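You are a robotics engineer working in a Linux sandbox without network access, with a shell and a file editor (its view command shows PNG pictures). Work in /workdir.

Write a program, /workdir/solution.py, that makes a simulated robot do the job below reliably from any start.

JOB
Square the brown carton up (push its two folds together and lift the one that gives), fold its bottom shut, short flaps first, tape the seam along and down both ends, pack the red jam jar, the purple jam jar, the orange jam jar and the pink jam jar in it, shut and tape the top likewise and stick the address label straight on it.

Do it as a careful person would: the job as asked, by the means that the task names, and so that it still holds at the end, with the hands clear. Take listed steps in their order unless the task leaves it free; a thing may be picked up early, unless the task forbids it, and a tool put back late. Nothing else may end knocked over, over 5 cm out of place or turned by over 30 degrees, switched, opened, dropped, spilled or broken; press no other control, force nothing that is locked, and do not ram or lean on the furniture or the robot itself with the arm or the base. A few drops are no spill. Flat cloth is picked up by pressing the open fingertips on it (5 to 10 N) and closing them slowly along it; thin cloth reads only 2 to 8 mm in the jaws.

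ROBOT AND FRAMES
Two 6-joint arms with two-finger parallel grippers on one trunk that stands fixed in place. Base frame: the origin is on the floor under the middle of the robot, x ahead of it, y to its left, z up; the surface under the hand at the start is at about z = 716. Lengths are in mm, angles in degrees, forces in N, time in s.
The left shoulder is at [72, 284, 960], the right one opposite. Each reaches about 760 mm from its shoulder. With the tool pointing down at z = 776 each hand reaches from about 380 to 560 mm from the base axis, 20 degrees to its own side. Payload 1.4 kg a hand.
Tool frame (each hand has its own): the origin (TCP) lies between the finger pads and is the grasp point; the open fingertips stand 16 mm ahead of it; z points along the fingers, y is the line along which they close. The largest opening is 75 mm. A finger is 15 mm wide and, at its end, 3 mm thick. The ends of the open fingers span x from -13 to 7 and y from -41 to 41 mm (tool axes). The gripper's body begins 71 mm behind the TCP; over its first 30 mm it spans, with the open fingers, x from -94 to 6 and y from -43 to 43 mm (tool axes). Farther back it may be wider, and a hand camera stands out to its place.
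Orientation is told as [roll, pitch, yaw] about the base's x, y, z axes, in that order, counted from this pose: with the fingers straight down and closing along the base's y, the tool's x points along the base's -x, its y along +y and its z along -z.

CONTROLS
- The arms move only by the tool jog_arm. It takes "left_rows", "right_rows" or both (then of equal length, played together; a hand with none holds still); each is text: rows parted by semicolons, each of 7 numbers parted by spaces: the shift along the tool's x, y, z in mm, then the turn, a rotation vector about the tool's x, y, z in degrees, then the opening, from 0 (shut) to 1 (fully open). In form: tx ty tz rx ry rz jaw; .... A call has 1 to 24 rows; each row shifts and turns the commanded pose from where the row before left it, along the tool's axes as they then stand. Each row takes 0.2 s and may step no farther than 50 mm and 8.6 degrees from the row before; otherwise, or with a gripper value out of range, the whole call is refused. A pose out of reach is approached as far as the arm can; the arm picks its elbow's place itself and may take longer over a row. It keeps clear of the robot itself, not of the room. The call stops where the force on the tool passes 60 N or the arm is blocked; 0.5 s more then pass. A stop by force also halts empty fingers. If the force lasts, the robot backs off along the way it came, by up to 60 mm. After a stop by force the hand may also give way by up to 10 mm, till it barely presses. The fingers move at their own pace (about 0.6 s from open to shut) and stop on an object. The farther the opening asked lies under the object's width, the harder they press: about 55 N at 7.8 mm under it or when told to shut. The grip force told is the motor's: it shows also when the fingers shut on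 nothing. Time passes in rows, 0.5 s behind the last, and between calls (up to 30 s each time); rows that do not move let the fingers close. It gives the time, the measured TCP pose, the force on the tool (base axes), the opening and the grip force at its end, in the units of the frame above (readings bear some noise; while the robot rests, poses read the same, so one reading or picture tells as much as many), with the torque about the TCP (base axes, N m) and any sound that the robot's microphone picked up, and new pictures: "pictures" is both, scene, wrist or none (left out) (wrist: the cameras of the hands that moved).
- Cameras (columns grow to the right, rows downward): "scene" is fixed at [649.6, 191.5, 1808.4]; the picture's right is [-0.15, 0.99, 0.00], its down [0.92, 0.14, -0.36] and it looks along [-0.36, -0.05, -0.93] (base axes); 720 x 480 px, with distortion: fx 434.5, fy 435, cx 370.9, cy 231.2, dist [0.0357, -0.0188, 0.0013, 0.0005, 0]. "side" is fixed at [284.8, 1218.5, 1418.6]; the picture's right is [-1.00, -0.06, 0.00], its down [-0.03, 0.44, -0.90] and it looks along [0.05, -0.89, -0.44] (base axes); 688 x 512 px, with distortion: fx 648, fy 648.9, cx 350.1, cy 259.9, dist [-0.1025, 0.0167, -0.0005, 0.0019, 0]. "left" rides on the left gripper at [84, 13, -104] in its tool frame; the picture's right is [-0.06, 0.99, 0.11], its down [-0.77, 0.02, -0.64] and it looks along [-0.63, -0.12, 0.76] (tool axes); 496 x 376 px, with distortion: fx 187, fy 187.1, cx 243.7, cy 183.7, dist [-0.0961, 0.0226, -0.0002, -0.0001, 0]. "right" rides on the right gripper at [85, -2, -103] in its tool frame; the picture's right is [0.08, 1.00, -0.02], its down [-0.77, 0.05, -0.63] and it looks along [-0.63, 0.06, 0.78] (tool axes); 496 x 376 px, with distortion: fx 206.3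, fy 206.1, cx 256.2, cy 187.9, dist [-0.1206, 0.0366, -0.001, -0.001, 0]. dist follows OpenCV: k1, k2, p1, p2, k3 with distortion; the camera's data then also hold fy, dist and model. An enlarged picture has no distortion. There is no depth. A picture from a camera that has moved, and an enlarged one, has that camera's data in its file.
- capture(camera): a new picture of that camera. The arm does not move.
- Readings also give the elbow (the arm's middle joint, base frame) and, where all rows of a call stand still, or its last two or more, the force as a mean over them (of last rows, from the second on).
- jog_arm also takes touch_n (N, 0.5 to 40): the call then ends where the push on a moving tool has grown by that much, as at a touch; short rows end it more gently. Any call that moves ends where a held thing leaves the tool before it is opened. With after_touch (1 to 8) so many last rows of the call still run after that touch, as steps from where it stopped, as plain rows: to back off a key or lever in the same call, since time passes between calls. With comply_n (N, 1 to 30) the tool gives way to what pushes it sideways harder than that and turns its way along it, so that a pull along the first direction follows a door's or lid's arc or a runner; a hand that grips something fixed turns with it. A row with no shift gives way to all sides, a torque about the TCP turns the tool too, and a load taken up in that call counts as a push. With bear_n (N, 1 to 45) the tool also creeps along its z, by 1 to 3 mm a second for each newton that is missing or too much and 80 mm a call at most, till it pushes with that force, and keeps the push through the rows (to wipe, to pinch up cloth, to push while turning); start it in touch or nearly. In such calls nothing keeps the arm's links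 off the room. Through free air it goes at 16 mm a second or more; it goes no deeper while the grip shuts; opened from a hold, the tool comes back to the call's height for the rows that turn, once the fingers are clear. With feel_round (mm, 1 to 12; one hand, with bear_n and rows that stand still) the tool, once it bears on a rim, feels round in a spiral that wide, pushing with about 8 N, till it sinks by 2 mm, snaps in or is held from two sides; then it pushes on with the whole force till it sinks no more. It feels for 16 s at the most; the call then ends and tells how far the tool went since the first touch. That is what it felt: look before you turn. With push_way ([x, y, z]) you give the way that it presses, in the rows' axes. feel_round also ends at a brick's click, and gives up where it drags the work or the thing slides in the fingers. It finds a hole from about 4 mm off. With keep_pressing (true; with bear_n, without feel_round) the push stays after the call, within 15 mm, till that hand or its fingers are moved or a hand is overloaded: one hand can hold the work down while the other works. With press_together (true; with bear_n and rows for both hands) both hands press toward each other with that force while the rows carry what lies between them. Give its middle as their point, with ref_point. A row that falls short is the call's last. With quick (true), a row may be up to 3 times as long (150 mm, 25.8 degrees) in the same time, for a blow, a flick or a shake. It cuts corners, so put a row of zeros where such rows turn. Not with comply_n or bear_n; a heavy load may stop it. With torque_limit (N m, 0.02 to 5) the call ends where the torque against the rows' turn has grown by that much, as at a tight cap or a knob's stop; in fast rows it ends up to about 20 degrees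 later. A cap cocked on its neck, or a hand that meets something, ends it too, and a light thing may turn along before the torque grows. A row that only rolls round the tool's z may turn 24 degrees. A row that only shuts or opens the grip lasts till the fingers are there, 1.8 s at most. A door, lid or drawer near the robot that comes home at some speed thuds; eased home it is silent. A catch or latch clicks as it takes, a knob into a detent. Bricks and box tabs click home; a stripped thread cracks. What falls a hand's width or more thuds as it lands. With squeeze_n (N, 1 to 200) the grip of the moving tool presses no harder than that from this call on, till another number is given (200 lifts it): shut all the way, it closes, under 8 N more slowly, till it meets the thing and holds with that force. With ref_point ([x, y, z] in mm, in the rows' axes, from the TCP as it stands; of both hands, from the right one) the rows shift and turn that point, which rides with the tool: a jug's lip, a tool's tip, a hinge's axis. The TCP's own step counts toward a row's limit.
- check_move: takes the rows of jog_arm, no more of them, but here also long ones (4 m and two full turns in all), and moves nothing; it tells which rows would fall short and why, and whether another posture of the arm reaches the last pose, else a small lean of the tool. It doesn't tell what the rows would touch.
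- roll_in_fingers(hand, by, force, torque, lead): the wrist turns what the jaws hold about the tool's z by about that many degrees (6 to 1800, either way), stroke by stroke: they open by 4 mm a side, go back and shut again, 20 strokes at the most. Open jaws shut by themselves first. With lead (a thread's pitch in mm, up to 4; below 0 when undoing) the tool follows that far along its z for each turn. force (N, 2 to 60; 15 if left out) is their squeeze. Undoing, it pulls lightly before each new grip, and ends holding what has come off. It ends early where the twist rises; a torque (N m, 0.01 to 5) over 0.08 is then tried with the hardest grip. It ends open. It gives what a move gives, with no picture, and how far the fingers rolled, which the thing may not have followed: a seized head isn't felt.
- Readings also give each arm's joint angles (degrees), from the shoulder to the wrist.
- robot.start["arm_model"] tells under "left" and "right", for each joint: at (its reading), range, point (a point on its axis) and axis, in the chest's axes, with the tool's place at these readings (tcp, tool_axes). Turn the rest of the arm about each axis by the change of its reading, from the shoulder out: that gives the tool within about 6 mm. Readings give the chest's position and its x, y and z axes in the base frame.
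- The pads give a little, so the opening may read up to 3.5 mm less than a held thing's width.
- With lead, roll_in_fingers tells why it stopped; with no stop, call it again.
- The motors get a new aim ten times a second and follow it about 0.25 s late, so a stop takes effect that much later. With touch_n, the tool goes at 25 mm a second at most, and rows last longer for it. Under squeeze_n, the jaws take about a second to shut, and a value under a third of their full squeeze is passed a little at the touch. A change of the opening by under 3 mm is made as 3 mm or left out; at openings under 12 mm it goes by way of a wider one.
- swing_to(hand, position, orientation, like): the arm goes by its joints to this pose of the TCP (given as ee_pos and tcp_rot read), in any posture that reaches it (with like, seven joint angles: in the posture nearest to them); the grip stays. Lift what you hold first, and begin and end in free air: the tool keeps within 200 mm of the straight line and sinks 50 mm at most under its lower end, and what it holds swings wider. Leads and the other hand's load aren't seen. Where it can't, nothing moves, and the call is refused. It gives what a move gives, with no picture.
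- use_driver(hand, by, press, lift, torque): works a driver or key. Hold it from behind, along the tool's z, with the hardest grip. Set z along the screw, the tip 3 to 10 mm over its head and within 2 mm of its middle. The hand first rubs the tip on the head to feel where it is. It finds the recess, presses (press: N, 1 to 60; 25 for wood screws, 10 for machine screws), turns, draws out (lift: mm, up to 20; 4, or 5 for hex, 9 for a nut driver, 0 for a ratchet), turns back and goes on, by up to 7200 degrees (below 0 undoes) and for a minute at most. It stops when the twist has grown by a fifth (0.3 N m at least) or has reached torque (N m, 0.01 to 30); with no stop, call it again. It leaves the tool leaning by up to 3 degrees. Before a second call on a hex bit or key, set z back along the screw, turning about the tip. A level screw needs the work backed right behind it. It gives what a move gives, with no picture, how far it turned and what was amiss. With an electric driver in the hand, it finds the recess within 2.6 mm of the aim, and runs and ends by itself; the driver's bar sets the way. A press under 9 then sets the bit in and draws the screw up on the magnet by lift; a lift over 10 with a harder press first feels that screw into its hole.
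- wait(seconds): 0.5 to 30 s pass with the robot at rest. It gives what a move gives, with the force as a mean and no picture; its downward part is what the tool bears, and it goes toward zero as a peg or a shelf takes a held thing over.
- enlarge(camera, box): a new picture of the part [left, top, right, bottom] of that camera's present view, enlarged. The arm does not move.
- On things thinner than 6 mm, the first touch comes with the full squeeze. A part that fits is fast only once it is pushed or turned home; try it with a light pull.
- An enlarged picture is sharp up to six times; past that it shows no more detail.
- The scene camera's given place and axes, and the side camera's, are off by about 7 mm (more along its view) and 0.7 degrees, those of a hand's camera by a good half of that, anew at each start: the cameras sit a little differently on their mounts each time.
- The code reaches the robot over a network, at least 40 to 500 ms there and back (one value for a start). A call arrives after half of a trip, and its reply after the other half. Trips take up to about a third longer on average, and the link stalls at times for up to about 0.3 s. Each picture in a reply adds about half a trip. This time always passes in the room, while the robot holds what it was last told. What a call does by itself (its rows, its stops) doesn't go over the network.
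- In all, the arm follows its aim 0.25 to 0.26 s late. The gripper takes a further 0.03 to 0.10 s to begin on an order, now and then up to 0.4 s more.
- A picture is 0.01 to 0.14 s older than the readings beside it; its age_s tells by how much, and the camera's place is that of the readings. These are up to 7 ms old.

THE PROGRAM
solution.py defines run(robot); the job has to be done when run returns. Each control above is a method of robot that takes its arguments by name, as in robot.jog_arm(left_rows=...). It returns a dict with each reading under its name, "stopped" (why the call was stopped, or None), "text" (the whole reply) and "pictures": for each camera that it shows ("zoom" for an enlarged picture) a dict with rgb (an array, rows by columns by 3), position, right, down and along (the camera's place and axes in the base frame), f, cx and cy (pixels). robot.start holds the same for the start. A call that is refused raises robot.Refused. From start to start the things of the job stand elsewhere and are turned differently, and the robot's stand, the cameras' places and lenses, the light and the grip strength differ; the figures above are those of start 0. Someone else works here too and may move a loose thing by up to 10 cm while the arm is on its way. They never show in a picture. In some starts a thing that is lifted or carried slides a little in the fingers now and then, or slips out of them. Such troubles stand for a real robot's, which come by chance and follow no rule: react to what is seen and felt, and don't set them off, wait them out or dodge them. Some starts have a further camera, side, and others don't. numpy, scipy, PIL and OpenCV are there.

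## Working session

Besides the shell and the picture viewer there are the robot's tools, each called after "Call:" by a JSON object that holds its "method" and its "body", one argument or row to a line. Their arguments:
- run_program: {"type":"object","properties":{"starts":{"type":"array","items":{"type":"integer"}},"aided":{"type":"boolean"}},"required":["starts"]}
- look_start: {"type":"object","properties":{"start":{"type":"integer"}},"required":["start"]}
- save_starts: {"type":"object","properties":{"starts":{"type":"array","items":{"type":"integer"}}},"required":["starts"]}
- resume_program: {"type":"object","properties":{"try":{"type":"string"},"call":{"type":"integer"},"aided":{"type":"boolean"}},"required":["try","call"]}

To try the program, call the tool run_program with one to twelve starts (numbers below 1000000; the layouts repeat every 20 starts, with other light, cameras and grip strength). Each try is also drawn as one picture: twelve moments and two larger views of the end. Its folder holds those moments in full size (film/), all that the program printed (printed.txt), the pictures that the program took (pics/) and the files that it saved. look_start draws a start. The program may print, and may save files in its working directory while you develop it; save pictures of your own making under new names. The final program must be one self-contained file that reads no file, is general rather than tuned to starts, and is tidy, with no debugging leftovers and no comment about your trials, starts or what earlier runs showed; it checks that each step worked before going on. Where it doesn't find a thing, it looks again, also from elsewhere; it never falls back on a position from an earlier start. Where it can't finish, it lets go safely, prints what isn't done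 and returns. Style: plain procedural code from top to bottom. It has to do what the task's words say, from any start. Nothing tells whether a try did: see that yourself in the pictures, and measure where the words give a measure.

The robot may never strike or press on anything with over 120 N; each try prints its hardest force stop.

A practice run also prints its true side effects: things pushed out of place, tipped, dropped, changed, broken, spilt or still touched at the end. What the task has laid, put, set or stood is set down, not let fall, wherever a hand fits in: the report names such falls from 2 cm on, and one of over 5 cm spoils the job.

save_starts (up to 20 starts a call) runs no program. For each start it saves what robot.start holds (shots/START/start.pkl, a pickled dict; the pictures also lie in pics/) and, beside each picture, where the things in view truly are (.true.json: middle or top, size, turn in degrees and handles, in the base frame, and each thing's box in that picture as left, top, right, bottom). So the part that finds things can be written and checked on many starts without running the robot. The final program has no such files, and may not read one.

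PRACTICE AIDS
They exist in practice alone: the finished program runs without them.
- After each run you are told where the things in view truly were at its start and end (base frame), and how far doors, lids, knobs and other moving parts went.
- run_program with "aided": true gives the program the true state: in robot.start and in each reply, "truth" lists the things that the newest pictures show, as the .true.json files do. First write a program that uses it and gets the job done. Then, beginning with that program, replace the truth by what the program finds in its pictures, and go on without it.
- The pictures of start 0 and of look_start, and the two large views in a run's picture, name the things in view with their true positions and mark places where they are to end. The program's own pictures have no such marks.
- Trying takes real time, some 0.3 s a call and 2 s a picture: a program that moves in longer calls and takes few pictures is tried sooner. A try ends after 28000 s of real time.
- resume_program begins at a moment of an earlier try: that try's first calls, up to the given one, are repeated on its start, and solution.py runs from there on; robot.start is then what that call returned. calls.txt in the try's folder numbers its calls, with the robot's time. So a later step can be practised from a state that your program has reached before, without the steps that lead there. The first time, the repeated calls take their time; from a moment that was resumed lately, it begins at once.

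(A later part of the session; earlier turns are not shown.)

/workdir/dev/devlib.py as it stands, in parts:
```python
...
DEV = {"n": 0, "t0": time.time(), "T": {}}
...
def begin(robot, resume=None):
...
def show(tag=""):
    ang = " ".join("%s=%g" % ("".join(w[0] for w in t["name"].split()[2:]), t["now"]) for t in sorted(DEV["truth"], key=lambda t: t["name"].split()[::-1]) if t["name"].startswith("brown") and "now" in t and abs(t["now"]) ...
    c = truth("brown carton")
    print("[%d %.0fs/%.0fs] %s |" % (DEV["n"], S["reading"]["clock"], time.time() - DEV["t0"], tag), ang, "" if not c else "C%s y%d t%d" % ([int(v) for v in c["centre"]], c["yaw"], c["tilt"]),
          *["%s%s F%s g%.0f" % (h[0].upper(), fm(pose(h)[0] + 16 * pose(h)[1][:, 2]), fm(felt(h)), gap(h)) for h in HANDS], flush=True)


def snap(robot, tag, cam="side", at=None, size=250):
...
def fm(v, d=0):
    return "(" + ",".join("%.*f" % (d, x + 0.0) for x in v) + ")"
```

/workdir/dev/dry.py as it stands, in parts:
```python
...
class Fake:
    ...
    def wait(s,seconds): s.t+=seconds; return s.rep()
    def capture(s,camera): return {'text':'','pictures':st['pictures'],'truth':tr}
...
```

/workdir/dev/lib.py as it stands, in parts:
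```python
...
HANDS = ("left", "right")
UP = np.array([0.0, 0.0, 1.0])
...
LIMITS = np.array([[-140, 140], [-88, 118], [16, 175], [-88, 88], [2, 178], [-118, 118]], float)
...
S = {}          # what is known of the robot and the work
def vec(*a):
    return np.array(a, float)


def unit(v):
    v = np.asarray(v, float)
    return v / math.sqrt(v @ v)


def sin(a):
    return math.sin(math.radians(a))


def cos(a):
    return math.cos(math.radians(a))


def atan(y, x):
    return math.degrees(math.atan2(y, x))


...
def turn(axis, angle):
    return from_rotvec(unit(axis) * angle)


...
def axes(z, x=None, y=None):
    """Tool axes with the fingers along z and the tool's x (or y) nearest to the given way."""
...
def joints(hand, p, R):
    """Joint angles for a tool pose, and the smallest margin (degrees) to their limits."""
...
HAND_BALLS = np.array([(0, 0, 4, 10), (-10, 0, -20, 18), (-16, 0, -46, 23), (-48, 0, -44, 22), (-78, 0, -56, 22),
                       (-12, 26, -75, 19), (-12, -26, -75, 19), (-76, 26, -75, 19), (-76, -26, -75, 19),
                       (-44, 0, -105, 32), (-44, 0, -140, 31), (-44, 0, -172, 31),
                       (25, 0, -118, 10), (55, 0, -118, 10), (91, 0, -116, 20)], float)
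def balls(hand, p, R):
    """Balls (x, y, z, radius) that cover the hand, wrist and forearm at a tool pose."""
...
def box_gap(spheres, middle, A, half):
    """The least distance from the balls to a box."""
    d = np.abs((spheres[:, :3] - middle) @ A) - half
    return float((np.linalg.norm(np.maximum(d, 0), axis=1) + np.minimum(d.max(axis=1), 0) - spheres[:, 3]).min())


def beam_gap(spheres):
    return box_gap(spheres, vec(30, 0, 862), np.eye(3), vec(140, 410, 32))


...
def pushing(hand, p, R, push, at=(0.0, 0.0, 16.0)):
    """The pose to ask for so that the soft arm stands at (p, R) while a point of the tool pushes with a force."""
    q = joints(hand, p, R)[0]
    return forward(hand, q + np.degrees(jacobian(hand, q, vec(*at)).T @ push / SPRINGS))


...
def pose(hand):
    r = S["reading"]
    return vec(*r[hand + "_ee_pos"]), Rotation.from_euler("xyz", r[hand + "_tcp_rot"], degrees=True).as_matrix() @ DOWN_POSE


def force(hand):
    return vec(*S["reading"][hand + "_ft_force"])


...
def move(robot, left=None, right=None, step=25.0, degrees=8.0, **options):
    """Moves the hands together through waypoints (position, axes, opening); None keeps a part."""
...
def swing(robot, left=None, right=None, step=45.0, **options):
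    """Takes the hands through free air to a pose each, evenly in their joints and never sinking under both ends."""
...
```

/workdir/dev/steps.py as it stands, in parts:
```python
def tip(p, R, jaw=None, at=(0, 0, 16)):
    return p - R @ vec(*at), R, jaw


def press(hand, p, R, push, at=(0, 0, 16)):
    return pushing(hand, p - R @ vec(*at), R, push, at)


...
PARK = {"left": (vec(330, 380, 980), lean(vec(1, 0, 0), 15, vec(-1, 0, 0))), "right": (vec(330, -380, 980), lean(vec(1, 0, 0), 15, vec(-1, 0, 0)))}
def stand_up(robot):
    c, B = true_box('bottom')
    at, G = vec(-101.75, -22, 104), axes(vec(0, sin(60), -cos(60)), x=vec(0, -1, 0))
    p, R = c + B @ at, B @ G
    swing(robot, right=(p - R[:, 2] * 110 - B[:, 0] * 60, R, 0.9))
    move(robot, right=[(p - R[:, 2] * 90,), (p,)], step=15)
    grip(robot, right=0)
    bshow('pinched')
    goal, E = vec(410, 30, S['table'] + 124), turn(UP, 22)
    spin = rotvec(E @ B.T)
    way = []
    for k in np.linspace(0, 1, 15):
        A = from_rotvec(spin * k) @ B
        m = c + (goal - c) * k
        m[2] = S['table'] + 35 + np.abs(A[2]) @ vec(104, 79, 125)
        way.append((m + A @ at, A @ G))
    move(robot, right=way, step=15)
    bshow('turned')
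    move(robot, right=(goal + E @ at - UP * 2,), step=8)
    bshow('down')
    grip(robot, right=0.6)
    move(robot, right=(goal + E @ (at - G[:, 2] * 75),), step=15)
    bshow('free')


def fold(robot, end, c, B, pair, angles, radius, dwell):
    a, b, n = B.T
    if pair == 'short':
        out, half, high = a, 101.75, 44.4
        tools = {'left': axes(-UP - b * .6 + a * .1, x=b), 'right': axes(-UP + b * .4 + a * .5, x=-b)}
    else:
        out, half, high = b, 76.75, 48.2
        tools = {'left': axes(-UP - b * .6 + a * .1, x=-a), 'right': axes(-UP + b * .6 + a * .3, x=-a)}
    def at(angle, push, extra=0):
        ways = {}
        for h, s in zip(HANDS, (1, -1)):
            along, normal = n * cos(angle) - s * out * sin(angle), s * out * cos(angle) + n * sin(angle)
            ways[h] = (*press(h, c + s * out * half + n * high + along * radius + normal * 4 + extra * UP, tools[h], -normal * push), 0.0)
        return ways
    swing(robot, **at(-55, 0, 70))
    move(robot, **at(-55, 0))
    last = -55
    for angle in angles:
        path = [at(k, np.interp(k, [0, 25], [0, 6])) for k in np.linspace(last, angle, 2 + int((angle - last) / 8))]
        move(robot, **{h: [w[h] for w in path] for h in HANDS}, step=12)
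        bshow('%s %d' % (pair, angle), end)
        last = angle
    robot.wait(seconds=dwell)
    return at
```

View /workdir/out/a.png

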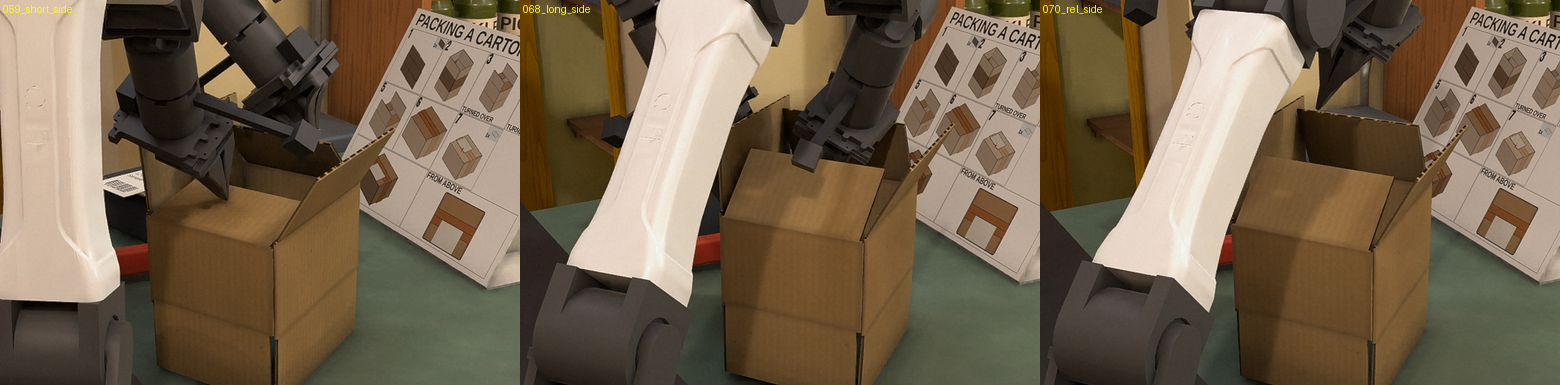

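```bash
cd /workdir && cut -c1-200 runs/020_start8/printed.txt; cut -c1-200 runs/019_start8/printed.txt; cat runs/020_start8/solution.py 2>/dev/null | sed -n '/^def run/,$p'; ls runs/020_start8
```

```text
[26 52s/50s] in | bbf=-27.4 rbf=-1.2 bw=157.4 lw=22.6 rw=22.6 C[504, 71, 728] y-98 t0 L(415,83,719) F(2,-0,-1) g0 R(485,-194,775) F(-0,0,-0) g0
[29 61s/66s] 119 | bbf=-27.4 rbf=-1.2 bw=55 rw=125 C[503, 72, 728] y-97 t0 L(408,87,713) F(2,1,-21) g0 R(499,39,841) F(-0,1,-1) g0
[30 66s/74s] rel | bbf=-27.4 rbf=-1.2 bw=116.7 lw=63.3 rw=63.3 C[503, 72, 728] y-97 t0 L(408,87,713) F(2,1,-21) g0 R(486,-176,843) F(-0,-1,1) g0
[32 73s/85s] 140 | bbf=-27.4 rbf=-1.2 bw=45 rw=135 C[503, 72, 728] y-97 t0 L(408,87,713) F(1,1,-21) g0 R(500,62,830) F(2,7,-8) g0
[36 81s/97s] rel | bbf=-27.4 rbf=-1.2 bw=95.7 lw=84.3 rw=84.3 C[503, 72, 728] y-97 t0 L(408,87,713) F(2,1,-21) g0 R(488,-152,854) F(-0,-1,0) g0
[38 87s/107s] 140 | bbf=-27.4 rbf=-1.2 bw=45 rw=135 C[503, 72, 728] y-97 t0 L(409,87,713) F(2,1,-21) g0 R(500,63,830) F(2,7,-8) g0
[41 114s/143s] rel | bbf=-27.4 rbf=-1.2 bw=87.7 lw=92.3 rw=92.3 C[503, 73, 728] y-97 t0 L(409,87,714) F(2,1,-21) g0 R(488,-152,853) F(0,-1,1) g0
[42 114s/162s] later | bbf=-27.4 rbf=-1.2 bw=87.7 lw=92.3 rw=92.3 C[503, 73, 728] y-97 t0 L(409,87,714) F(2,1,-21) g0 R(488,-152,853) F(0,-1,1) g0
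[13 26s/33s] in | bbf=-28.5 bw=178 lw=2 rw=2 C[505, 57, 732] y-95 t2 L(409,-13,720) F(2,-0,-1) g0 R(494,-169,734) F(0,1,-22) g0
[14 28s/37s] pressed | bbf=-28.5 bw=178 lw=2 rw=2 C[505, 58, 728] y-95 t0 L(405,-8,714) F(0,-0,-21) g0 R(492,-166,760) F(-0,-1,2) g0
[15 32s/43s] touch | bbf=-27.9 bw=178 lw=2 rw=2 C[505, 58, 728] y-95 t0 L(405,-8,714) F(0,0,-21) g0 R(395,-184,729) F(0,4,-4) g0
[16 35s/46s] arc 2 | bbf=-26.9 bw=177.8 lw=2.2 rw=2.2 C[505, 58, 728] y-95 t0 L(405,-8,714) F(-0,0,-21) g0 R(395,-179,730) F(1,10,-0) g0
[17 36s/49s] arc 8 | bbf=-26.9 bw=172 lw=8 rw=8 C[505, 58, 728] y-95 t0 L(405,-8,714) F(-0,0,-21) g0 R(395,-178,745) F(1,10,1) g0
[18 38s/51s] arc 16 | bbf=-26.9 rbf=1.8 bw=162.9 lw=17.1 rw=17.1 C[505, 58, 728] y-95 t0 L(405,-8,714) F(-0,0,-21) g0 R(396,-174,768) F(1,9,1) g0
[19 39s/53s] arc 24 | bbf=-26.9 rbf=3.1 bw=155.1 lw=24.9 rw=24.9 C[505, 58, 729] y-95 t1 L(405,-8,714) F(-0,0,-21) g0 R(396,-166,788) F(1,9,-0) g0
[20 40s/56s] arc 35 | bbf=-26.9 bw=142.4 lw=37.6 rw=37.6 C[505, 58, 729] y-95 t1 L(405,-8,714) F(-0,0,-21) g0 R(397,-152,813) F(1,7,-1) g0
[21 42s/59s] arc 50 | bbf=-26.9 rbf=-3.7 bw=127.5 lw=52.5 rw=52.5 C[504, 62, 729] y-95 t1 L(405,-8,715) F(1,0,-21) g0 R(400,-127,839) F(1,5,0) g0
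[22 44s/62s] arc 65 | bbf=-26.9 rbf=-10.7 bw=109 lw=71 rw=71 C[503, 66, 729] y-94 t1 L(405,-5,715) F(0,-0,-21) g0 R(406,-90,861) F(0,5,0) g0
[25 46s/68s] released | bbf=-27.4 rbf=-1.2 bw=156.9 lw=23.1 rw=23.1 C[503, 66, 728] y-94 t0 L(405,-5,715) F(0,-0,-21) g0 R(401,-159,860) F(-0,-0,1) g0
def run(robot):
    robot=begin(robot,('019_start8',25))
    c,u,v=frame()
    RL=axes(-UP*cos(52)+v*sin(52),x=-u)
    RR=axes(-UP*cos(36)-u*sin(36),x=-v+u*.5)
    pl=c-u*10-v*88-UP*2; hinge=c+u*100
    def arc(a): return hinge+150*(u*cos(a)+UP*sin(a))
    move(robot,left=[(pose('left')[0]+UP*16,RL),(tip(pl,RL)+UP*8,RL),(tip(pl,RL)-UP*6,RL)],right=(tip(arc(23)+u*25-UP*12,RR),RR),step=12); show('in')
    move(robot,left=pushing('left',*pose('left'),-UP*22),step=15)
    def go(a):
        s=np.interp(a,[40,90],[0,1]); r=unit(arc(a)-hinge); n=np.cross(r,v)
        return pushing('right',tip(arc(a)-(1-s)*(UP*12+u*5)-s*r*20,RR),RR,-u*6*(1-s)+n*s*4)
    move(robot,right=[go(a) for a in range(23,121,8)],step=12); show('119')
    move(robot,right=[go(a) for a in range(111,78,-8)]+[(tip(arc(60)+u*70-UP*12,RR),RR)],step=12); show('rel')
    move(robot,right=[go(a) for a in range(60,141,8)],step=12); show('140')
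    snap(robot,'up','side',c+UP*70,300)
    robot.capture(camera='side')
    move(robot,right=[go(a) for a in range(132,78,-8)]+[(tip(arc(70)+u*70-UP*12,RR),RR)],step=12); show('rel')
    move(robot,right=[go(a) for a in range(76,141,8)],step=12); show('140')
    robot.wait(seconds=20)
    move(robot,right=[go(a) for a in range(132,78,-8)]+[(tip(arc(70)+u*70-UP*12,RR),RR)],step=12); show('rel')
    robot.wait(seconds=15); show('later')
calls.txt
film
film.png
my
pics
printed.txt
solution.py
state
truth.jsonl
```

```bash
cd /workdir && cat dev/e4.py dev/e5.py dev/e6.py
```

```text
def tip(p,R,at=(0,0,16)): return p-R@vec(*at)
def run(robot):
    robot=begin(robot)
    zt=726
    c=vec(490,56,zt); u=vec(cos(-92),sin(-92),0); v=np.cross(UP,u)
    RL=axes(-UP*cos(28)+v*sin(28),x=-u)
    RR=axes(-UP-u*0.3+v*0.1,x=-v)
    pl=c+u*25-v*140; pr=c+u*262-v*25
    swing(robot,left=(tip(pl+UP*100,RL),RL,0.0),right=(tip(pr+UP*100,RR),RR,0.0))
    move(robot,left=(tip(pl-UP*8,RL),RL),right=(tip(pr+UP*25,RR),RR),step=15)
    z0=pose('left')[0][2]; show('table')
    a=S['aim']['left'][0].copy(); a[2]=z0+8
    move(robot,left=(a+v*4,),step=5); print(pose('left')[0][2]-z0)
    a[2]+=5.5-(pose('left')[0][2]-z0)
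    move(robot,left=(a+v*30,),step=5); print(pose('left')[0][2]-z0); show('against')
    p=pose('left')[0]; p[2]=z0+2
    move(robot,left=pushing('left',p,RL,-UP*10),step=5); print(pose('left')[0][2]-z0); show('pressed')
    snap(robot,'lip','left')
    c=c+v*8; pr=pr+v*8
    move(robot,right=[(tip(pr-UP*3,RR),),(tip(pr-u*35-UP*3,RR),)],step=6); show('pushed')
    hinge=c+u*99-v*30
    for a0 in range(0,45,15):
        move(robot,right=[(tip(hinge+125*(u*cos(a)+UP*sin(a)),RR),) for a in range(a0+5,a0+16,5)],step=8)
        show('arc %d'%(a0+15)); print(fm(felt('right'),1))
    snap(robot,'up','side',c+u*75,300)
    move(robot,right=(S['aim']['right'][0]+u*90,))
    show('released')
    robot.wait(seconds=3); show('later')
def tip(p,R,at=(0,0,16)): return p-R@vec(*at)
def run(robot):
    robot=begin(robot,('010_start8',4))
    zt=721
    c=vec(490,55,zt); u=vec(cos(-92),sin(-92),0); v=np.cross(UP,u)
    RL=S['aim']['left'][1]; a=S['aim']['left'][0]
    move(robot,left=[(a-v*25,),(a-v*25-UP*4,),(a-v*12-UP*4,)],step=5); show('before')
    a=a-UP*(4+pose('left')[0][2]+16*RL[2,2]-726.5)
    move(robot,left=(a+v*2,),step=4); show('on')
    p=pose('left')[0]
    move(robot,left=pushing('left',p-UP*2,RL,-UP*14+v*1),step=5); show('pressed')
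    c=c+v*6
    snap(robot,'lip','left')
    RR=axes(-UP-u*0.3+v*0.1,x=-v)
    pr=c+u*262-v*108
    move(robot,right=[(tip(pr+UP*25,RR),RR),(tip(pr-UP*1,RR),),pushing('right',tip(pr-u*15,RR),RR,-u*8-UP)],step=10); show('pushed')
    hinge=c+u*99-v*108
    for a in range(5,41,5):
        move(robot,right=pushing('right',tip(hinge+148*(u*cos(a)+UP*sin(a)),RR),RR,-u*8),step=6)
        show('arc %d'%(a)); print(fm(felt('right'),1))
    snap(robot,'up','side',c+u*75,300)
    move(robot,right=(S['aim']['right'][0]+u*90,RR))
    show('released')
    robot.wait(seconds=3); show('later')
def tip(p,R,at=(0,0,16)): return p-R@vec(*at)
def frame():
    t=truth('brown carton'); u=vec(cos(t['yaw']),sin(t['yaw']),0)
    return vec(*t['centre'][:2],726),u,np.cross(UP,u)
def run(robot):
    robot=begin(robot,('019_start8',25))
    c,u,v=frame()
    RL=axes(-UP*cos(52)+v*sin(52),x=-u)
    RR=axes(-UP*cos(36)-u*sin(36),x=-v+u*.5)
    pl=c-u*10-v*88-UP*2; hinge=c+u*100
    def arc(a): return hinge+150*(u*cos(a)+UP*sin(a))
    move(robot,left=[(pose('left')[0]+UP*16,RL),(tip(pl,RL)+UP*8,RL),(tip(pl,RL)-UP*6,RL)],right=(tip(arc(23)+u*25-UP*12,RR),RR),step=12); show('in')
    move(robot,left=pushing('left',*pose('left'),-UP*22),step=15)
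    def go(a):
        s=np.interp(a,[40,90],[0,1]); r=unit(arc(a)-hinge); n=np.cross(r,v)
        return pushing('right',tip(arc(a)-(1-s)*(UP*12+u*5)-s*r*20,RR),RR,-u*6*(1-s)+n*s*4)
    move(robot,right=[go(a) for a in range(23,121,8)],step=12); show('119')
    move(robot,right=[go(a) for a in range(111,78,-8)]+[(tip(arc(60)+u*70-UP*12,RR),RR)],step=12); show('rel')
    move(robot,right=[go(a) for a in range(60,141,8)],step=12); show('140')
    snap(robot,'up','side',c+UP*70,300)
    robot.capture(camera='side')
    move(robot,right=[go(a) for a in range(132,78,-8)]+[(tip(arc(70)+u*70-UP*12,RR),RR)],step=12); show('rel')
    move(robot,right=[go(a) for a in range(76,141,8)],step=12); show('140')
    robot.wait(seconds=20)
    move(robot,right=[go(a) for a in range(132,78,-8)]+[(tip(arc(70)+u*70-UP*12,RR),RR)],step=12); show('rel')
    robot.wait(seconds=15); show('later')
```

```bash
cd /workdir && tail -1 runs/026_start8/truth.jsonl | python3 -c "
import sys,json
for t in json.loads(sys.stdin.read())['truth']:
    if t['name'].startswith('brown'): print({k:v for k,v in t.items() if k not in('box',)})
" | head -5 | cut -c1-420; nproc; free -g | head -2
```

```text
{'name': 'brown carton', 'centre': [358.0, 98.0, 850.0], 'size': [200.0, 96.0, 4.0], 'yaw': -138.0, 'tilt': 90, 'foot_top_z': [802.0, 899.0]}
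{'name': 'brown carton inside', 'top': [408.0, 40.0, 893.0], 'size': [188.0, 138.0], 'yaw': -138.0}
{'name': 'brown carton front bottom flap', 'centre': [357.0, 98.0, 937.0], 'handles': [[381.0, 120.0, 967.0]], 'moves': 'turns', 'axis': [0.75, 0.66, 0.0], 'pivot': [358.0, 98.0, 899.0], 'now': -1.0, 'shut_open': [90.0, 0.0]}
{'name': 'brown carton right bottom flap', 'centre': [344.0, -21.0, 923.0], 'handles': [[349.0, 11.0, 944.0]], 'moves': 'turns', 'axis': [-0.53, 0.85, 0.0], 'pivot': [322.0, -35.0, 895.0], 'now': 43.2, 'shut_open': [90.0, 0.0]}
{'name': 'brown carton left bottom flap', 'centre': [463.0, 93.0, 930.0], 'handles': [[467.0, 67.0, 958.0]], 'moves': 'turns', 'axis': [0.53, -0.85, 0.0], 'pivot': [475.0, 100.0, 895.0], 'now': 21.2, 'shut_open': [90.0, 0.0]}
2
               total        used        free      shared  buff/cache   available
Mem:               3           0           3           0           0           3
```

```bash
cd /workdir && cat > dev/aid.py <<'E'


def true_box(end):
    """Box frame from truth: columns a (long, away from the robot), b, n (towards the given end)."""
    P,Q=[],[]
    w=[t['now'] if 'back' not in t['name'] else 180-t['now'] for t in DEV['truth'] if t['name'].endswith('wall')]
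    if w: DEV['w']=w[0]
    w=DEV.get('w',90); d=vec(cos(w),0,sin(w))
    side={'front':-76.75*d,'back':76.75*d,'right':vec(101.75,0,0),'left':vec(-101.75,0,0)}
    for t in DEV['truth']:
        w=t['name'].split()
        if w[0]!='brown' or w[-1]=='inside': continue
        if len(w)==2: P.append(side['front']); Q.append(t['centre'])
        elif w[-1]=='wall': P.append(side[w[2]]); Q.append(t['centre'])
        elif w[-1]=='flap':
            P.append(side[w[2]]+vec(0,(48.2 if w[2] in('front','back') else 44.4)*(1 if w[3]=='top' else -1),0)); Q.append(t['pivot'])
    P,Q=np.array(P,float),np.array(Q,float)
    A=Rotation.align_vectors(Q-Q.mean(0),P-P.mean(0))[0].as_matrix()
    c=Q.mean(0)-A@P.mean(0); n=A[:,1]*(1 if end=='top' else -1); a=A[:,0]*np.sign(A[0,0]+A[1,0])
    return c,np.column_stack([a,np.cross(n,a),n])

def bshow(tag,end='bottom'):
    try:
        c,B=true_box(end); tag+=' box%s az%.0f t%.0f'%(fm(c),atan(B[1,0],B[0,0]),math.degrees(math.acos(min(1,abs(B[2,2])))))
    except Exception as e: pass
    show(tag)
E
python3 - <<'E'
import re
s=open('/workdir/dev/devlib.py').read()
s=s.replace('''"" if not c else "C%s y%d t%d"''','''"" if not c or " box(" in tag else "C%s y%d t%d"''').replace("> 0.9)","> 2)").replace('"%s=%g" %','"%s=%.0f" %')
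open('/workdir/dev/devlib.py','w').write(s)
s=open('/workdir/dev/steps.py').read()
s=s.replace("m[2] = S['table'] + 35 +","m[2] = S['table'] + np.interp(k, [0, 0.7, 1], [4, 4, 14]) +")
s=s[:s.index('def fold')]+'''def fold(robot, end, c, B, pair, angles, radius, dwell, start=(0, 0)):
    a, b, n = B.T
    if pair == 'short':
        out, half, high = a, 101.75, 44.4
        tools = {'left': axes(-UP - b * .5 - a * .1, x=b), 'right': axes(-UP + b * .4 + a * .5, x=-b - a * .5)}
    else:
        out, half, high = b, 76.75, 48.2
        tools = {'left': axes(-UP - b * .6 + a * .1, x=-a), 'right': axes(-UP + b * .6 + a * .6, x=-a)}
    def at(angle, push, away=0, extra=0):
        ways = {}
        for h, s, least in zip(HANDS, (1, -1), start):
            k = max(angle, least)
            along, normal = n * cos(k) - s * out * sin(k), s * out * cos(k) + n * sin(k)
            ways[h] = (*press(h, c + s * out * (half + away) + n * high + along * radius + normal * 4 + (extra + 3) * UP, tools[h], -normal * push), 0.0)
        return ways
    swing(robot, **at(-90, 0, 40, 55))
    move(robot, **at(-90, 0, 35))
    last = min(start)
    for angle in angles:
        path = [at(k, np.interp(k, [0, 25], [0, 6])) for k in np.linspace(last, angle, 2 + int((angle - last) / 8))]
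        move(robot, **{h: [w[h] for w in path] for h in HANDS}, step=12)
        bshow('%s %d' % (pair, angle), end)
        last = angle
    robot.wait(seconds=dwell)
    return at
'''
open('/workdir/dev/steps.py','w').write(s)
E
cat > dev/e10.py <<'E'
def run(robot):
    robot=begin(robot,('020_start8',38)); S['table']=726
    for k in range(3): robot.wait(seconds=30)
    c=vec(503,72,726); u=vec(cos(-97),sin(-97),0); hinge=c+u*100; RR=pose('right')[1]
    move(robot,right=[tip(hinge+130*(u*cos(a)+UP*sin(a)),RR) for a in range(132,70,-8)]+[tip(hinge+u*120+UP*130,RR)],step=12); show('rel')
    p,R=pose('left')
    move(robot,left=[(p+UP*22,R),(p+UP*22-R[:,2]*70,)],right=(pose('right')[0]+vec(-40,-30,40),))
    move(robot,left=(pose('left')[0]+vec(-20,60,160),))
    swing(robot,left=PARK['left'])
    robot.capture(camera='scene')
    stand_up(robot)
    robot.capture(camera='scene')
    c,B=true_box('bottom')
    at=fold(robot,'bottom',c,B,'short',(20,45,70,90,112),58,10)
    snap(robot,'short','side',c+UP*50,260)
    move(robot,**at(100,0,0,110),step=15); bshow('released')
    snap(robot,'rel','side',c+UP*50,260)
E
./mk dev/aid.py dev/steps.py dev/e10.py
```

```text
(no output)
```

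Call:
{"method": "resume_program", "body": {
  "try": "020_start8",
  "call": 38,
  "aided": true
}}

```text
start 8: the program ran to its end; ended at 239 s after 28 calls; force stops 0; side effects: none; picture: runs/027_start8/film.png
truly, at the start (base frame, mm): brown carton middle [490.0, 56.0, 728.0], turned -92.0 degrees; jam jar middle [404.0, -410.0, 764.0], turned 81.0 degrees; brown carton inside top [448.0, 58.0, 805.0], turned -92.0 degrees; jam jar middle [425.0, -314.0, 764.0], turned 14.0 degrees; jam jar middle [522.0, -363.0, 764.0], turned -23.0 degrees; jam jar middle [469.0, -422.0, 764.0], turned -18.0 degrees; address label middle [417.0, 453.0, 802.0], turned -76.0 degrees; hand towel middle [326.0, -770.0, 887.0], its own corners [[190.0, -1007.0, 887.0], [488.0, -983.0, 887.0], [457.0, -541.0, 887.0], [159.0, -565.0, 887.0]], 100% lying open; soap bar drawer middle [352.0, -704.0, 782.0], slid to 0.0 (shut 0.0, open 270.0); label feeder middle [442.0, 459.0, 764.0], turned -76.0 degrees; red tape gun middle [457.0, 305.0, 755.0], turned -5.0 degrees; jar tray middle [469.0, -369.0, 733.0], turned -112.0 degrees; brown carton left bottom flap middle [408.0, 84.0, 735.0], turned to 0.0 degrees (shut 90.0, open 0.0)
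truly, at the end (base frame, mm): brown carton middle [336.0, 130.0, 850.0], turned -145.0 degrees; jam jar middle [404.0, -410.0, 764.0], turned 81.0 degrees; brown carton inside top [380.0, 67.0, 893.0], turned -145.0 degrees; jam jar middle [425.0, -314.0, 764.0], turned 14.0 degrees; jam jar middle [522.0, -363.0, 764.0], turned -23.0 degrees; jam jar middle [469.0, -422.0, 764.0], turned -18.0 degrees; address label middle [417.0, 453.0, 802.0], turned -76.0 degrees; brown carton left bottom flap middle [432.0, 105.0, 911.0], turned to 64.8 degrees (shut 90.0, open 0.0); brown carton right bottom flap middle [322.0, 25.0, 913.0], turned to 60.8 degrees (shut 90.0, open 0.0); brown carton front bottom flap middle [336.0, 131.0, 937.0], turned to -1.4 degrees (shut 90.0, open 0.0); brown carton back bottom flap middle [428.0, -14.0, 933.0], turned to -26.4 degrees (shut 90.0, open 0.0); brown carton left wall middle [461.0, 123.0, 850.0], turned to 87.4 degrees (shut 90.0, open 0.0); brown carton right wall middle [294.0, 7.0, 850.0], turned to 87.4 degrees (shut 90.0, open 0.0); brown carton back wall middle [418.0, 0.0, 850.0], turned to 92.6 degrees (shut 90.0, open 0.0); brown carton left top flap middle [461.0, 123.0, 768.0], turned to 0.0 degrees (shut 90.0, open 0.0); brown carton right top flap middle [294.0, 7.0, 768.0], turned to 0.1 degrees (shut 90.0, open 0.0)
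truly, parts that move: soap bar drawer slides from 0 (shut) to 270 (open) mm: 0 at the start, 0 to 0 on the way, 0 at the end; brown carton left bottom flap turns from 90 (shut) to 0 (open) degrees: 0 at the start, 0 to 108.9 on the way, 64.8 at the end; brown carton right bottom flap turns from 90 (shut) to 0 (open) degrees: -1.2 at the start, -1.5 to 102.6 on the way, 60.8 at the end; brown carton back bottom flap turns from 90 (shut) to 0 (open) degrees: -27.4 at the start, -27.4 to -26.4 on the way, -26.4 at the end; brown carton front bottom flap turns from 90 (shut) to 0 (open) degrees: -0.1 at the start, -4.7 to 0.1 on the way, -1.4 at the end; brown carton back wall turns from 90 (shut) to 0 (open) degrees: 156.9 at the start, 45 to 157.4 on the way, 92.6 at the end; brown carton right wall turns from 90 (shut) to 0 (open) degrees: 23.1 at the start, 22.6 to 135 on the way, 87.4 at the end; brown carton left wall turns from 90 (shut) to 0 (open) degrees: 23.1 at the start, 22.6 to 99.8 on the way, 87.4 at the end
[43 186s/191s] rel | bbf=-27 bw=88 lw=92 rw=92 C[503, 74, 728] y-97 t0 L(408,87,714) F(2,1,-21) g0 R(477,-144,854) F(0,-0,1) g0
   !! BEAM call 44 left 8 / 9 8
[50 203s/208s] pinched box(496,83,805) az81 t90 | bbf=-27 bw=92 lw=88 rw=88  L(333,382,963) F(-0,-0,1) g0 R(385,-8,815) F(1,0,-1) g3
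[51 208s/217s] turned box(388,70,852) az39 t1 | bbf=-27 bw=108 lw=72 rw=72  L(333,382,963) F(-0,-0,1) g0 R(320,-16,959) F(0,1,0) g3
[52 209s/219s] down box(387,73,853) az39 t2 | bbf=-27 btf=-4 bw=108 lw=72 rw=72  L(333,382,963) F(-0,-0,1) g0 R(319,-15,958) F(0,5,-5) g3
[54 212s/223s] free box(387,73,850) az39 t0 | bbf=-27 bw=108 rw=72  L(333,382,963) F(-0,-0,1) g0 R(344,-76,984) F(-0,1,-0) g45
[58 218s/229s] short 20 box(387,71,850) az36 t0 | bbf=-27 lbf=18 rbf=20 bw=100 lw=80 rw=80  L(452,128,952) F(-3,-3,-1) g0 R(324,19,955) F(3,3,-2) g0
[59 220s/232s] short 45 box(385,69,850) az35 t0 | bbf=-27 fbf=-3 lbf=41 rbf=46 bw=97 lw=83 rw=83  L(433,115,941) F(-3,-3,-5) g0 R(343,30,939) F(2,3,-3) g0
[60 222s/235s] short 70 box(385,68,850) az35 t0 | bbf=-27 fbf=-5 lbf=61 rbf=69 bw=95 lw=85 rw=85  L(422,107,924) F(-1,-2,-7) g0 R(353,39,917) F(0,2,-4) g0
[61 224s/237s] short 90 box(385,68,850) az34 t0 | bbf=-27 lbf=81 rbf=86 bw=93 lw=87 rw=87  L(419,101,904) F(1,-0,-7) g0 R(355,42,899) F(-0,0,-5) g0
[62 225s/239s] short 112 box(385,68,850) az34 t0 | bbf=-27 lbf=109 rbf=102 bw=93 lw=87 rw=87  L(421,104,877) F(1,1,-5) g0 R(352,42,882) F(-1,-0,-7) g0
[65 239s/258s] released box(377,65,850) az35 t0 | bbf=-26 lbf=65 rbf=61 bw=93 lw=87 rw=87  L(422,102,1003) F(-0,-0,-0) g0 R(354,46,1004) F(0,0,-1) g0
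```

```bash
cd /workdir && cat > dev/e11.py <<'E'
def run(robot):
    robot=begin(robot,('027_start8',65))
    robot.capture(camera='scene')
    c,B=true_box('bottom')
    at=fold(robot,'bottom',c,B,'long',(0,15,30,45,70,92),60,10,(0,-27))
    snap(robot,'long','side',c+UP*50,260)
    move(robot,**at(80,0,0,100),step=15); bshow('released')
    snap(robot,'rel','side',c+UP*50,260)
E
./mk dev/aid.py dev/steps.py dev/e11.py; python3 dev/dry.py
```

```text
dry time 29
```

Call:
{"method": "resume_program", "body": {
  "try": "027_start8",
  "call": 65,
  "aided": true
}}

```text
start 8: the program ran to its end; ended at 268 s after 13 calls; force stops 0; side effects: jam carton is still touched; jam carton back bottom is still touched; jam carton front bottom is still touched; picture: runs/028_start8/film.png
truly, at the start (base frame, mm): brown carton middle [490.0, 56.0, 728.0], turned -92.0 degrees; jam jar middle [404.0, -410.0, 764.0], turned 81.0 degrees; brown carton inside top [448.0, 58.0, 805.0], turned -92.0 degrees; jam jar middle [425.0, -314.0, 764.0], turned 14.0 degrees; jam jar middle [522.0, -363.0, 764.0], turned -23.0 degrees; jam jar middle [469.0, -422.0, 764.0], turned -18.0 degrees; address label middle [417.0, 453.0, 802.0], turned -76.0 degrees; hand towel middle [326.0, -770.0, 887.0], its own corners [[190.0, -1007.0, 887.0], [488.0, -983.0, 887.0], [457.0, -541.0, 887.0], [159.0, -565.0, 887.0]], 100% lying open; soap bar drawer middle [352.0, -704.0, 782.0], slid to 0.0 (shut 0.0, open 270.0); label feeder middle [442.0, 459.0, 764.0], turned -76.0 degrees; red tape gun middle [457.0, 305.0, 755.0], turned -5.0 degrees; jar tray middle [469.0, -369.0, 733.0], turned -112.0 degrees; brown carton left bottom flap middle [408.0,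 84.0, 735.0], turned to 0.0 degrees (shut 90.0, open 0.0)
truly, at the end (base frame, mm): brown carton middle [326.0, 127.0, 932.0], turned -141.0 degrees; jam jar middle [404.0, -410.0, 764.0], turned 81.0 degrees; brown carton inside top [375.0, 67.0, 973.0], turned -141.0 degrees; jam jar middle [425.0, -314.0, 764.0], turned 14.0 degrees; jam jar middle [522.0, -363.0, 764.0], turned -23.0 degrees; jam jar middle [469.0, -422.0, 764.0], turned -18.0 degrees; address label middle [417.0, 453.0, 802.0], turned -76.0 degrees; brown carton back bottom flap middle [422.0, 11.0, 1017.0], turned to 5.9 degrees (shut 90.0, open 0.0); brown carton front bottom flap middle [329.0, 124.0, 1018.0], turned to 5.1 degrees (shut 90.0, open 0.0); brown carton back wall middle [423.0, 8.0, 931.0], turned to 89.9 degrees (shut 90.0, open 0.0); brown carton right bottom flap middle [322.0, 24.0, 994.0], turned to 61.5 degrees (shut 90.0, open 0.0); brown carton left bottom flap middle [427.0, 110.0, 991.0], turned to 65.4 degrees (shut 90.0, open 0.0); brown carton right wall middle [296.0, 3.0, 932.0], turned to 90.1 degrees (shut 90.0, open 0.0); brown carton front top flap middle [325.0, 126.0, 846.0], turned to 1.5 degrees (shut 90.0, open 0.0); brown carton left wall middle [453.0, 132.0, 931.0], turned to 90.1 degrees (shut 90.0, open 0.0); brown carton back top flap middle [423.0, 8.0, 844.0], turned to -0.2 degrees (shut 90.0, open 0.0)
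truly, parts that move: soap bar drawer slides from 0 (shut) to 270 (open) mm: 0 at the start, 0 to 0 on the way, 0 at the end; brown carton left bottom flap turns from 90 (shut) to 0 (open) degrees: 0 at the start, 0 to 108.9 on the way, 65.4 at the end; brown carton front bottom flap turns from 90 (shut) to 0 (open) degrees: -0 at the start, -4.7 to 5.9 on the way, 5.1 at the end; brown carton right wall turns from 90 (shut) to 0 (open) degrees: 135 at the start, 71.5 to 135 on the way, 90.1 at the end; brown carton right bottom flap turns from 90 (shut) to 0 (open) degrees: -1.2 at the start, -1.5 to 102.6 on the way, 61.5 at the end; brown carton right top flap turns from 90 (shut) to 0 (open) degrees: 0.1 at the start, 0.1 to 0.1 on the way, 0.1 at the end; brown carton back wall turns from 90 (shut) to 0 (open) degrees: 45 at the start, 45 to 108.5 on the way, 89.9 at the end; brown carton front top flap turns from 90 (shut) to 0 (open) degrees: 0 at the start, -10.5 to 5.7 on the way, 1.5 at the end
[69 246s/205s] long 0 box(376,70,851) az35 t1 | bbf=-12 fbf=2 lbf=65 rbf=61 bw=92 lw=88 rw=88  L(328,132,962) F(1,-1,-1) g0 R(435,-8,962) F(-1,2,-1) g0
[70 247s/208s] long 15 box(379,66,850) az34 t0 | bbf=5 fbf=6 lbf=65 rbf=61 btf=2 bw=90 lw=90 rw=90  L(334,122,962) F(4,-5,-4) g0 R(427,3,961) F(-3,5,-2) g0
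[71 249s/211s] long 30 box(383,60,850) az34 t0 | bbf=5 fbf=6 lbf=65 rbf=61 btf=8 ftf=-6 bw=90 lw=90 rw=90  L(339,116,961) F(7,-11,-11) g0 R(429,-2,960) F(-4,12,-7) g0
[72 250s/213s] long 45 box(386,56,849) az34 t0 | bbf=5 fbf=6 lbf=65 rbf=61 btf=12 ftf=-10 bw=90 lw=90 rw=90  L(341,112,957) F(9,-14,-17) g0 R(433,-5,953) F(-3,15,-10) g0
[73 252s/216s] long 70 box(394,61,850) az43 t0 | bbf=6 fbf=5 lbf=65 rbf=61 ftf=4 bw=90 lw=90 rw=90  L(334,112,913) F(6,-11,-13) g0 R(453,9,946) F(-5,13,-12) g0
[74 253s/219s] long 92 box(393,63,850) az43 t0 | bbf=6 fbf=4 lbf=65 rbf=61 ftf=6 bw=90 lw=90 rw=90  L(330,114,895) F(7,-13,-20) g0 R(459,14,931) F(-3,12,-14) g0
[77 267s/244s] released box(375,68,931) az39 t1 | bbf=6 fbf=5 lbf=65 rbf=62 bw=90 lw=90 rw=90  L(317,120,980) F(7,-7,3) g0 R(438,14,1014) F(-6,8,-1) g0
```

```bash
cd /workdir && cat > dev/coll.py <<'E'
import sys,itertools; sys.path.insert(0,'/workdir/dev')
from lib import *
def hand_pts(jaw):
    P=[]
    for s in (1,-1):
        for z in np.linspace(14,-68,8):
            lo=np.interp(z,[-71,16],[-78,-8]); th=np.interp(z,[-71,16],[9,2])
            for x in np.linspace(lo+th,7-th,1+int((7-lo)/12)): P.append((x,s*(jaw*37.5+th),z,th))
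    return np.vstack([P,HAND_BALLS[5:]])
def fine(h,p,R,jaw):
    H=hand_pts(jaw); B=balls(h,p,R)
    return np.vstack([np.column_stack([p+H[:,:3]@R.T,H[:,3]]),B[len(HAND_BALLS):]])
def apart(a,b): return (np.linalg.norm(a[:,None,:3]-b[None,:,:3],axis=2)-a[:,None,3]-b[None,:,3]).min()
def flap_gap(P,c,out,ang,long=True):
    al=UP*cos(ang)-out*sin(ang); t=np.cross(UP,out)
    return box_gap(P,c+out*(76.75 if long else 101.75)+UP*(48.2 if long else 44.4)+al*38,np.column_stack([t,al,np.cross(t,al)]),vec(100 if long else 75,38,2))
def tip(p,R,jaw=0,at=(0,0,16)): return p-R@vec(*at),R,jaw
def lean(way,a,x): return axes(unit(way)*sin(a)-UP*cos(a),x=x)
def marks(seq):
    m=[99,99,99,99]
    for lr in seq:
        B=[]
        for i,(h,x) in enumerate(zip(HANDS,lr)):
            if x is None: continue
            m[i]=min(m[i],joints(h,*x[:2])[1]); B.append(fine(h,*x)); m[2]=min(m[2],beam_gap(B[-1]))
        if len(B)==2: m[3]=min(m[3],apart(*B))
    return np.array(m)
def best(f,*grids,n=1):
    r=[]
    for g in itertools.product(*grids):
        m=marks(f(*g)); r.append((min(m*[2,2,1,1]),g,m.round().astype(int).tolist()))
    return ' '.join('%s%s'%x[1:] for x in sorted(r)[::-1][:n]).replace(', ',',')
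E
cat > dev/s4.py <<'E'
from coll import *
for az in (10,22,35):
  a=vec(cos(az),sin(az),0); b=np.cross(UP,a)
  for x,y in ((380,0),(410,-40),(410,30),(450,30),(410,90)):
    cs=[vec(x,y,720+H) for H in (94,169)]
    def shortL(l,r,ph,xs):
        RL=lean(-b,l,b); RR=lean(turn(UP,ph)@a,r,turn(UP,xs)@-a)
        return [(tip(c+a*s+b*22+UP*z-a*39,RL,1),tip(c-a*s2-b*30+UP*z,RR)) for c in cs for s,s2,z in ((125,125,95),(125,125,58),(62,66,45),(40,48,0))]+[(None,tip(c-a*48-b*30+UP*60,RR)) for c in cs]+[(tip(c+b*30+UP*95,RL,1),None) for c in cs]
    def shortR(l,r,ph,xs):
        RR=lean(b,r,-b); RL=lean(turn(UP,ph)@-b,l,turn(UP,xs)@b)
        return [(tip(c+a*s2+b*30+UP*z,RL),tip(c-a*s-b*22+UP*z+a*39,RR,1)) for c in cs for s,s2,z in ((125,125,95),(125,125,58),(62,66,45),(40,48,0))]+[(None,tip(c-b*30+UP*95,RR,1)) for c in cs]
    print(az,x,y,'L',best(shortL,(15,25,32),(25,35,45,55),(0,20,35),(0,45,90)),'R',best(shortR,(20,30,40),(20,30),(-40,-20,0),(-45,0,45,90)))
E
cd dev && python3 s4.py
```

```text
10 380 0 L (32,45,35,90)[21,22,18,28] R (40,30,0,90)[21,16,84,42]
10 410 -40 L (32,55,35,90)[3,8,18,38] R (40,30,0,-45)[19,11,99,5]
10 410 30 L (32,45,35,90)[14,30,37,28] R (40,30,0,90)[5,10,99,42]
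10 450 30 L (32,55,35,90)[-12,24,45,38] R (40,30,0,-45)[8,-11,99,5]
10 410 90 L (32,45,35,90)[14,43,37,28] R (40,30,0,90)[1,-2,99,42]
22 380 0 L (32,45,35,90)[30,17,31,28] R (40,30,0,90)[38,5,94,42]
22 410 -40 L (32,45,20,90)[24,15,30,29] R (40,30,0,90)[34,-1,99,42]
22 410 30 L (32,55,35,45)[26,21,52,32] R (40,30,0,90)[31,-6,99,42]
22 450 30 L (32,55,35,90)[17,20,58,38] R (40,30,0,90)[20,-39,99,42]
22 410 90 L (32,55,35,45)[24,30,52,32] R (40,30,0,90)[25,-31,99,42]
35 380 0 L (32,55,35,45)[37,18,62,32] R (40,20,0,90)[46,-8,91,28]
35 410 -40 L (32,45,35,0)[33,38,34,35] R (40,20,0,90)[49,-13,99,28]
35 410 30 L (32,55,35,90)[34,17,45,38] R (40,30,0,90)[45,-40,99,42]
35 450 30 L (32,55,35,0)[29,41,61,42] R (40,20,0,90)[40,-68,99,28]
35 410 90 L (32,55,35,90)[33,24,45,38] R (40,30,0,90)[40,-62,99,42]
```

```bash
cd /workdir && python3 - <<'E'
s=open('/workdir/dev/steps.py').read()
s=s[:s.index('def fold')]+'''def on_flap(hand, R, hinge, out, angle, radius, push=0.0, jaw=0.0, at=(0, 0, 16), off=(0, 0, 0)):
    """A waypoint with a point of the hand pushing on the outer face of a flap that is folded by an angle."""
    along, normal = UP * cos(angle) - out * sin(angle), out * cos(angle) + UP * sin(angle)
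    return (*press(hand, hinge + along * radius + normal * 3 + UP * 4 + vec(*off), R, -normal * push, at), jaw)


def sweep(first, last):
    return np.linspace(first, last, 2 + int(abs(last - first) / 8))


def fold_short(robot, end, c, B):
    a, b, _ = B.T
    RL, RR = lean(-b, 28, b), lean(turn(UP, 25) @ a, 45, -b)
    outer = (0, 40 * np.sign(RL[:, 1] @ a), 16)
    left = lambda k, push, **o: on_flap('left', RL, c + B @ vec(101.75, 20, 44.4), a, k, 62, push, 1.0, outer, **o)
    right = lambda k, push, **o: on_flap('right', RR, c + B @ vec(-101.75, -25, 44.4), -a, k, 58, push, **o)
    swing(robot, left=left(0, 0, off=a * 32 + UP * 50), right=right(0, 0, off=-a * 32 + UP * 50))
    move(robot, left=left(0, 0, off=a * 32), right=right(0, 0, off=-a * 32))
    for lo, hi in ((0, 45), (45, 75), (75, 96)):
        ks = sweep(lo, hi)
        move(robot, left=[left(k, min(k / 5, 5)) for k in ks], right=[right(min(k * 1.3, 98), min(k / 4, 5)) for k in ks], step=12)
        bshow('short %d' % hi, end)
    robot.wait(seconds=4)
    move(robot, right=[right(90, 0, off=-a * 20 + UP * 40), right(90, 0, off=-a * 60 + UP * 110)])
    bshow('one hand', end)


def fold_long(robot, end, c, B, flare):
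    a, b, _ = B.T
    RL, RR = lean(-b, 35, b), lean(turn(UP, -10) @ b, 44, turn(UP, -10) @ b)
    left = lambda k, push, **o: on_flap('left', RL, c + B @ vec(0, 76.75, 48.2), b, k, 52, push, 1.0, **o)
    right = lambda k, push, **o: on_flap('right', RR, c + B @ vec(0, -76.75, 48.2), -b, k, 60, push, **o)
    swing(robot, right=right(flare, 0, off=-b * 35 + UP * 55))
    move(robot, right=right(flare, 0, off=-b * 30))
    for lo, hi in ((flare, 20), (20, 50)):
        move(robot, right=[right(k, np.clip((k - flare) / 6, 0, 6)) for k in sweep(lo, hi)], step=12)
        bshow('right %d' % hi, end)
    snap(robot, 'first', 'side', c + UP * 50, 260)
    move(robot, left=[tip(c + B @ vec(0, 35, 100), RL), tip(c + B @ vec(0, 70, 160), RL), left(0, 0, off=b * 35 + UP * 50), left(0, 0, off=b * 30)],
         right=[right(k, 6) for k in (60, 70, 80, 88)], step=15)
    robot.capture(camera='scene'); bshow('out', end)
    for lo, hi in ((0, 45), (45, 92)):
        move(robot, left=[left(k, min(k / 5, 8)) for k in sweep(lo, hi)], step=12)
        bshow('left %d' % hi, end)
'''
open('/workdir/dev/steps.py','w').write(s)
E
cat > dev/e11.py <<'E'
def run(robot):
    robot=begin(robot,('027_start8',54))
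    robot.capture(camera='scene')
    c,B=true_box('bottom')
    fold_short(robot,'bottom',c,turn(UP,-5)@B)
    snap(robot,'short','side',c+UP*50,260)
    robot.capture(camera='scene')
    c,B=true_box('bottom')
    fold_long(robot,'bottom',c,B,-27)
    snap(robot,'rel','side',c+UP*50,260)
E
./mk dev/aid.py dev/steps.py dev/e11.py; python3 dev/dry.py
```

```text
   !! LIMIT call 65 right 28 / 29 [ 449.9  -51.1 1060.9] [ 16.4  56.   13.8 111.   56.3  88.6] -23.3
   !! LIMIT call 67 right 0 / 3 [ 451.1  -49.1 1043.4] [16.6 47.7 34.3 98.7 56.3 88.8] -10.7
   !! ARMS call 73 10 / 11 -11
   !! ARMS call 74 0 / 11 -11
dry time 46
```

```bash
cd /workdir && python3 - <<'E'
s=open('/workdir/dev/steps.py').read()
s=s[s.index('def lean'):s.index('def on_flap')]
s='''
def tip(hand, point, R, jaw=None, push=None, at=(0, 0, 16)):
    """A waypoint that puts a point of the hand at a place, pushing with a force. The tool leans off R if the reach needs it."""
    at = vec(*at)

    def lack(A):
        q, margin = joints(hand, point - A @ at, A)
        return np.sum(np.maximum(np.maximum(LIMITS[:, 0] + SPARE - q, q - LIMITS[:, 1] + 5), 0) ** 2) + min(margin, 0) ** 2

    for _ in range(40):
        now = lack(R)
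        if now < 0.5:
            break
        R = turn([now - lack(turn(e, 0.1) @ R) for e in np.eye(3)], 1.5) @ R
    p = point - R @ at
    return (p, R, jaw) if push is None else (*pushing(hand, p, R, push, at), jaw)


SPARE = vec(5, 5, 25, 5, 5, 5)


'''+s+'''def flap_point(hinge, out, angle, radius):
    return hinge + (UP * cos(angle) - out * sin(angle)) * radius + facing(out, angle) * 3 + UP * 4


def facing(out, angle):
    return out * cos(angle) + UP * sin(angle)


def sweep(first, last):
    return np.linspace(first, last, 2 + int(abs(last - first) / 8))


def fold_short(robot, end, c, B):
    a, b, _ = B.T
    RL, RR = lean(-b, 28, b), lean(turn(UP, 25) @ a, 45, -b)
    outer = (0, 40 * np.sign(RL[:, 1] @ a), 16)
    left = lambda k, f, off=0: tip('left', flap_point(c + B @ vec(101.75, 20, 44.4), a, k, 62) + off, RL, 1.0, -f * facing(a, k), outer)
    right = lambda k, f, off=0: tip('right', flap_point(c + B @ vec(-101.75, -25, 44.4), -a, k, 58) + off, RR, 0.0, -f * facing(-a, k))
    swing(robot, left=left(0, 0, a * 32 + UP * 50), right=right(0, 0, -a * 32 + UP * 50))
    move(robot, left=left(0, 0, a * 32), right=right(0, 0, -a * 32))
    for lo, hi in ((0, 45), (45, 75), (75, 96)):
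        ks = sweep(lo, hi)
        move(robot, left=[left(k, min(k / 5, 5)) for k in ks], right=[right(min(k * 1.3, 98), min(k / 4, 5)) for k in ks], step=12)
        bshow('short %d' % hi, end)
    robot.wait(seconds=4)
    move(robot, left=tip('left', c + B @ vec(0, 20, 44), RL, push=-UP * 8), right=[right(90, 0, -a * 20 + UP * 40), right(90, 0, -a * 60 + UP * 110)])
    bshow('one hand', end)


def fold_long(robot, end, c, B, flare):
    a, b, _ = B.T
    p, R = pose('left')
    hold = p + 16 * R[:, 2]
    RL, RR = lean(-b, 45, b), lean(turn(UP, -20) @ b, 44, turn(UP, -20) @ b)
    level = lambda v: v * (1, 1, 0)
    left = lambda k, f, off=0: tip('left', flap_point(c + B @ vec(-30, 76.75, 48.2), b, k, 55) + off, RL, 1.0, -f * facing(b, k))
    right = lambda k, f, off=0, more=0: tip('right', flap_point(c + B @ vec(35, -76.75, 48.2), -b, k, 60) + off, RR, 0.0, more - f * facing(-b, k))
    swing(robot, right=right(flare, 0, -b * 35 + UP * 55))
    move(robot, right=right(flare, 0, -b * 30))
    for lo, hi in ((flare, 20), (20, 50)):
        ks = [(k, np.clip((k - flare) / 6, 0, 5)) for k in sweep(lo, hi)]
        move(robot, right=[right(k, f) for k, f in ks], left=[tip('left', hold, R, push=level(f * facing(-b, k)) - UP * 8) for k, f in ks], step=12)
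        bshow('right %d' % hi, end)
    snap(robot, 'first', 'side', c + UP * 50, 260)
    move(robot, left=[tip('left', c + B @ vec(0, 35, 100), R), tip('left', c + B @ vec(0, 70, 160), R), left(0, 0, b * 35 + UP * 55), left(0, 0, b * 30)],
         right=[right(k, 6) for k in (70, 80, 88)], step=15)
    robot.capture(camera='scene'); bshow('out', end)
    for lo, hi in ((0, 45), (45, 92)):
        ks = [(k, min(k / 5, 6)) for k in sweep(lo, hi)]
        move(robot, left=[left(k, f) for k, f in ks], right=[right(88, 7, 0, level(f * facing(b, k))) for k, f in ks], step=12)
        bshow('left %d' % hi, end)
'''
open('/workdir/dev/steps.py','w').write(s)
E
./mk dev/aid.py dev/steps.py dev/e11.py; python3 dev/dry.py
```

```text
   !! ARMS call 71 1 / 19 -8
dry time 46
```

```bash
cd /workdir && sed -i 's/for k in (70, 80, 88)\]/for k in (52, 54, 70, 88)]/' dev/steps.py && ./mk dev/aid.py dev/steps.py dev/e11.py; python3 dev/dry.py
```

```text
   !! ARMS call 71 2 / 19 -5
dry time 46
```

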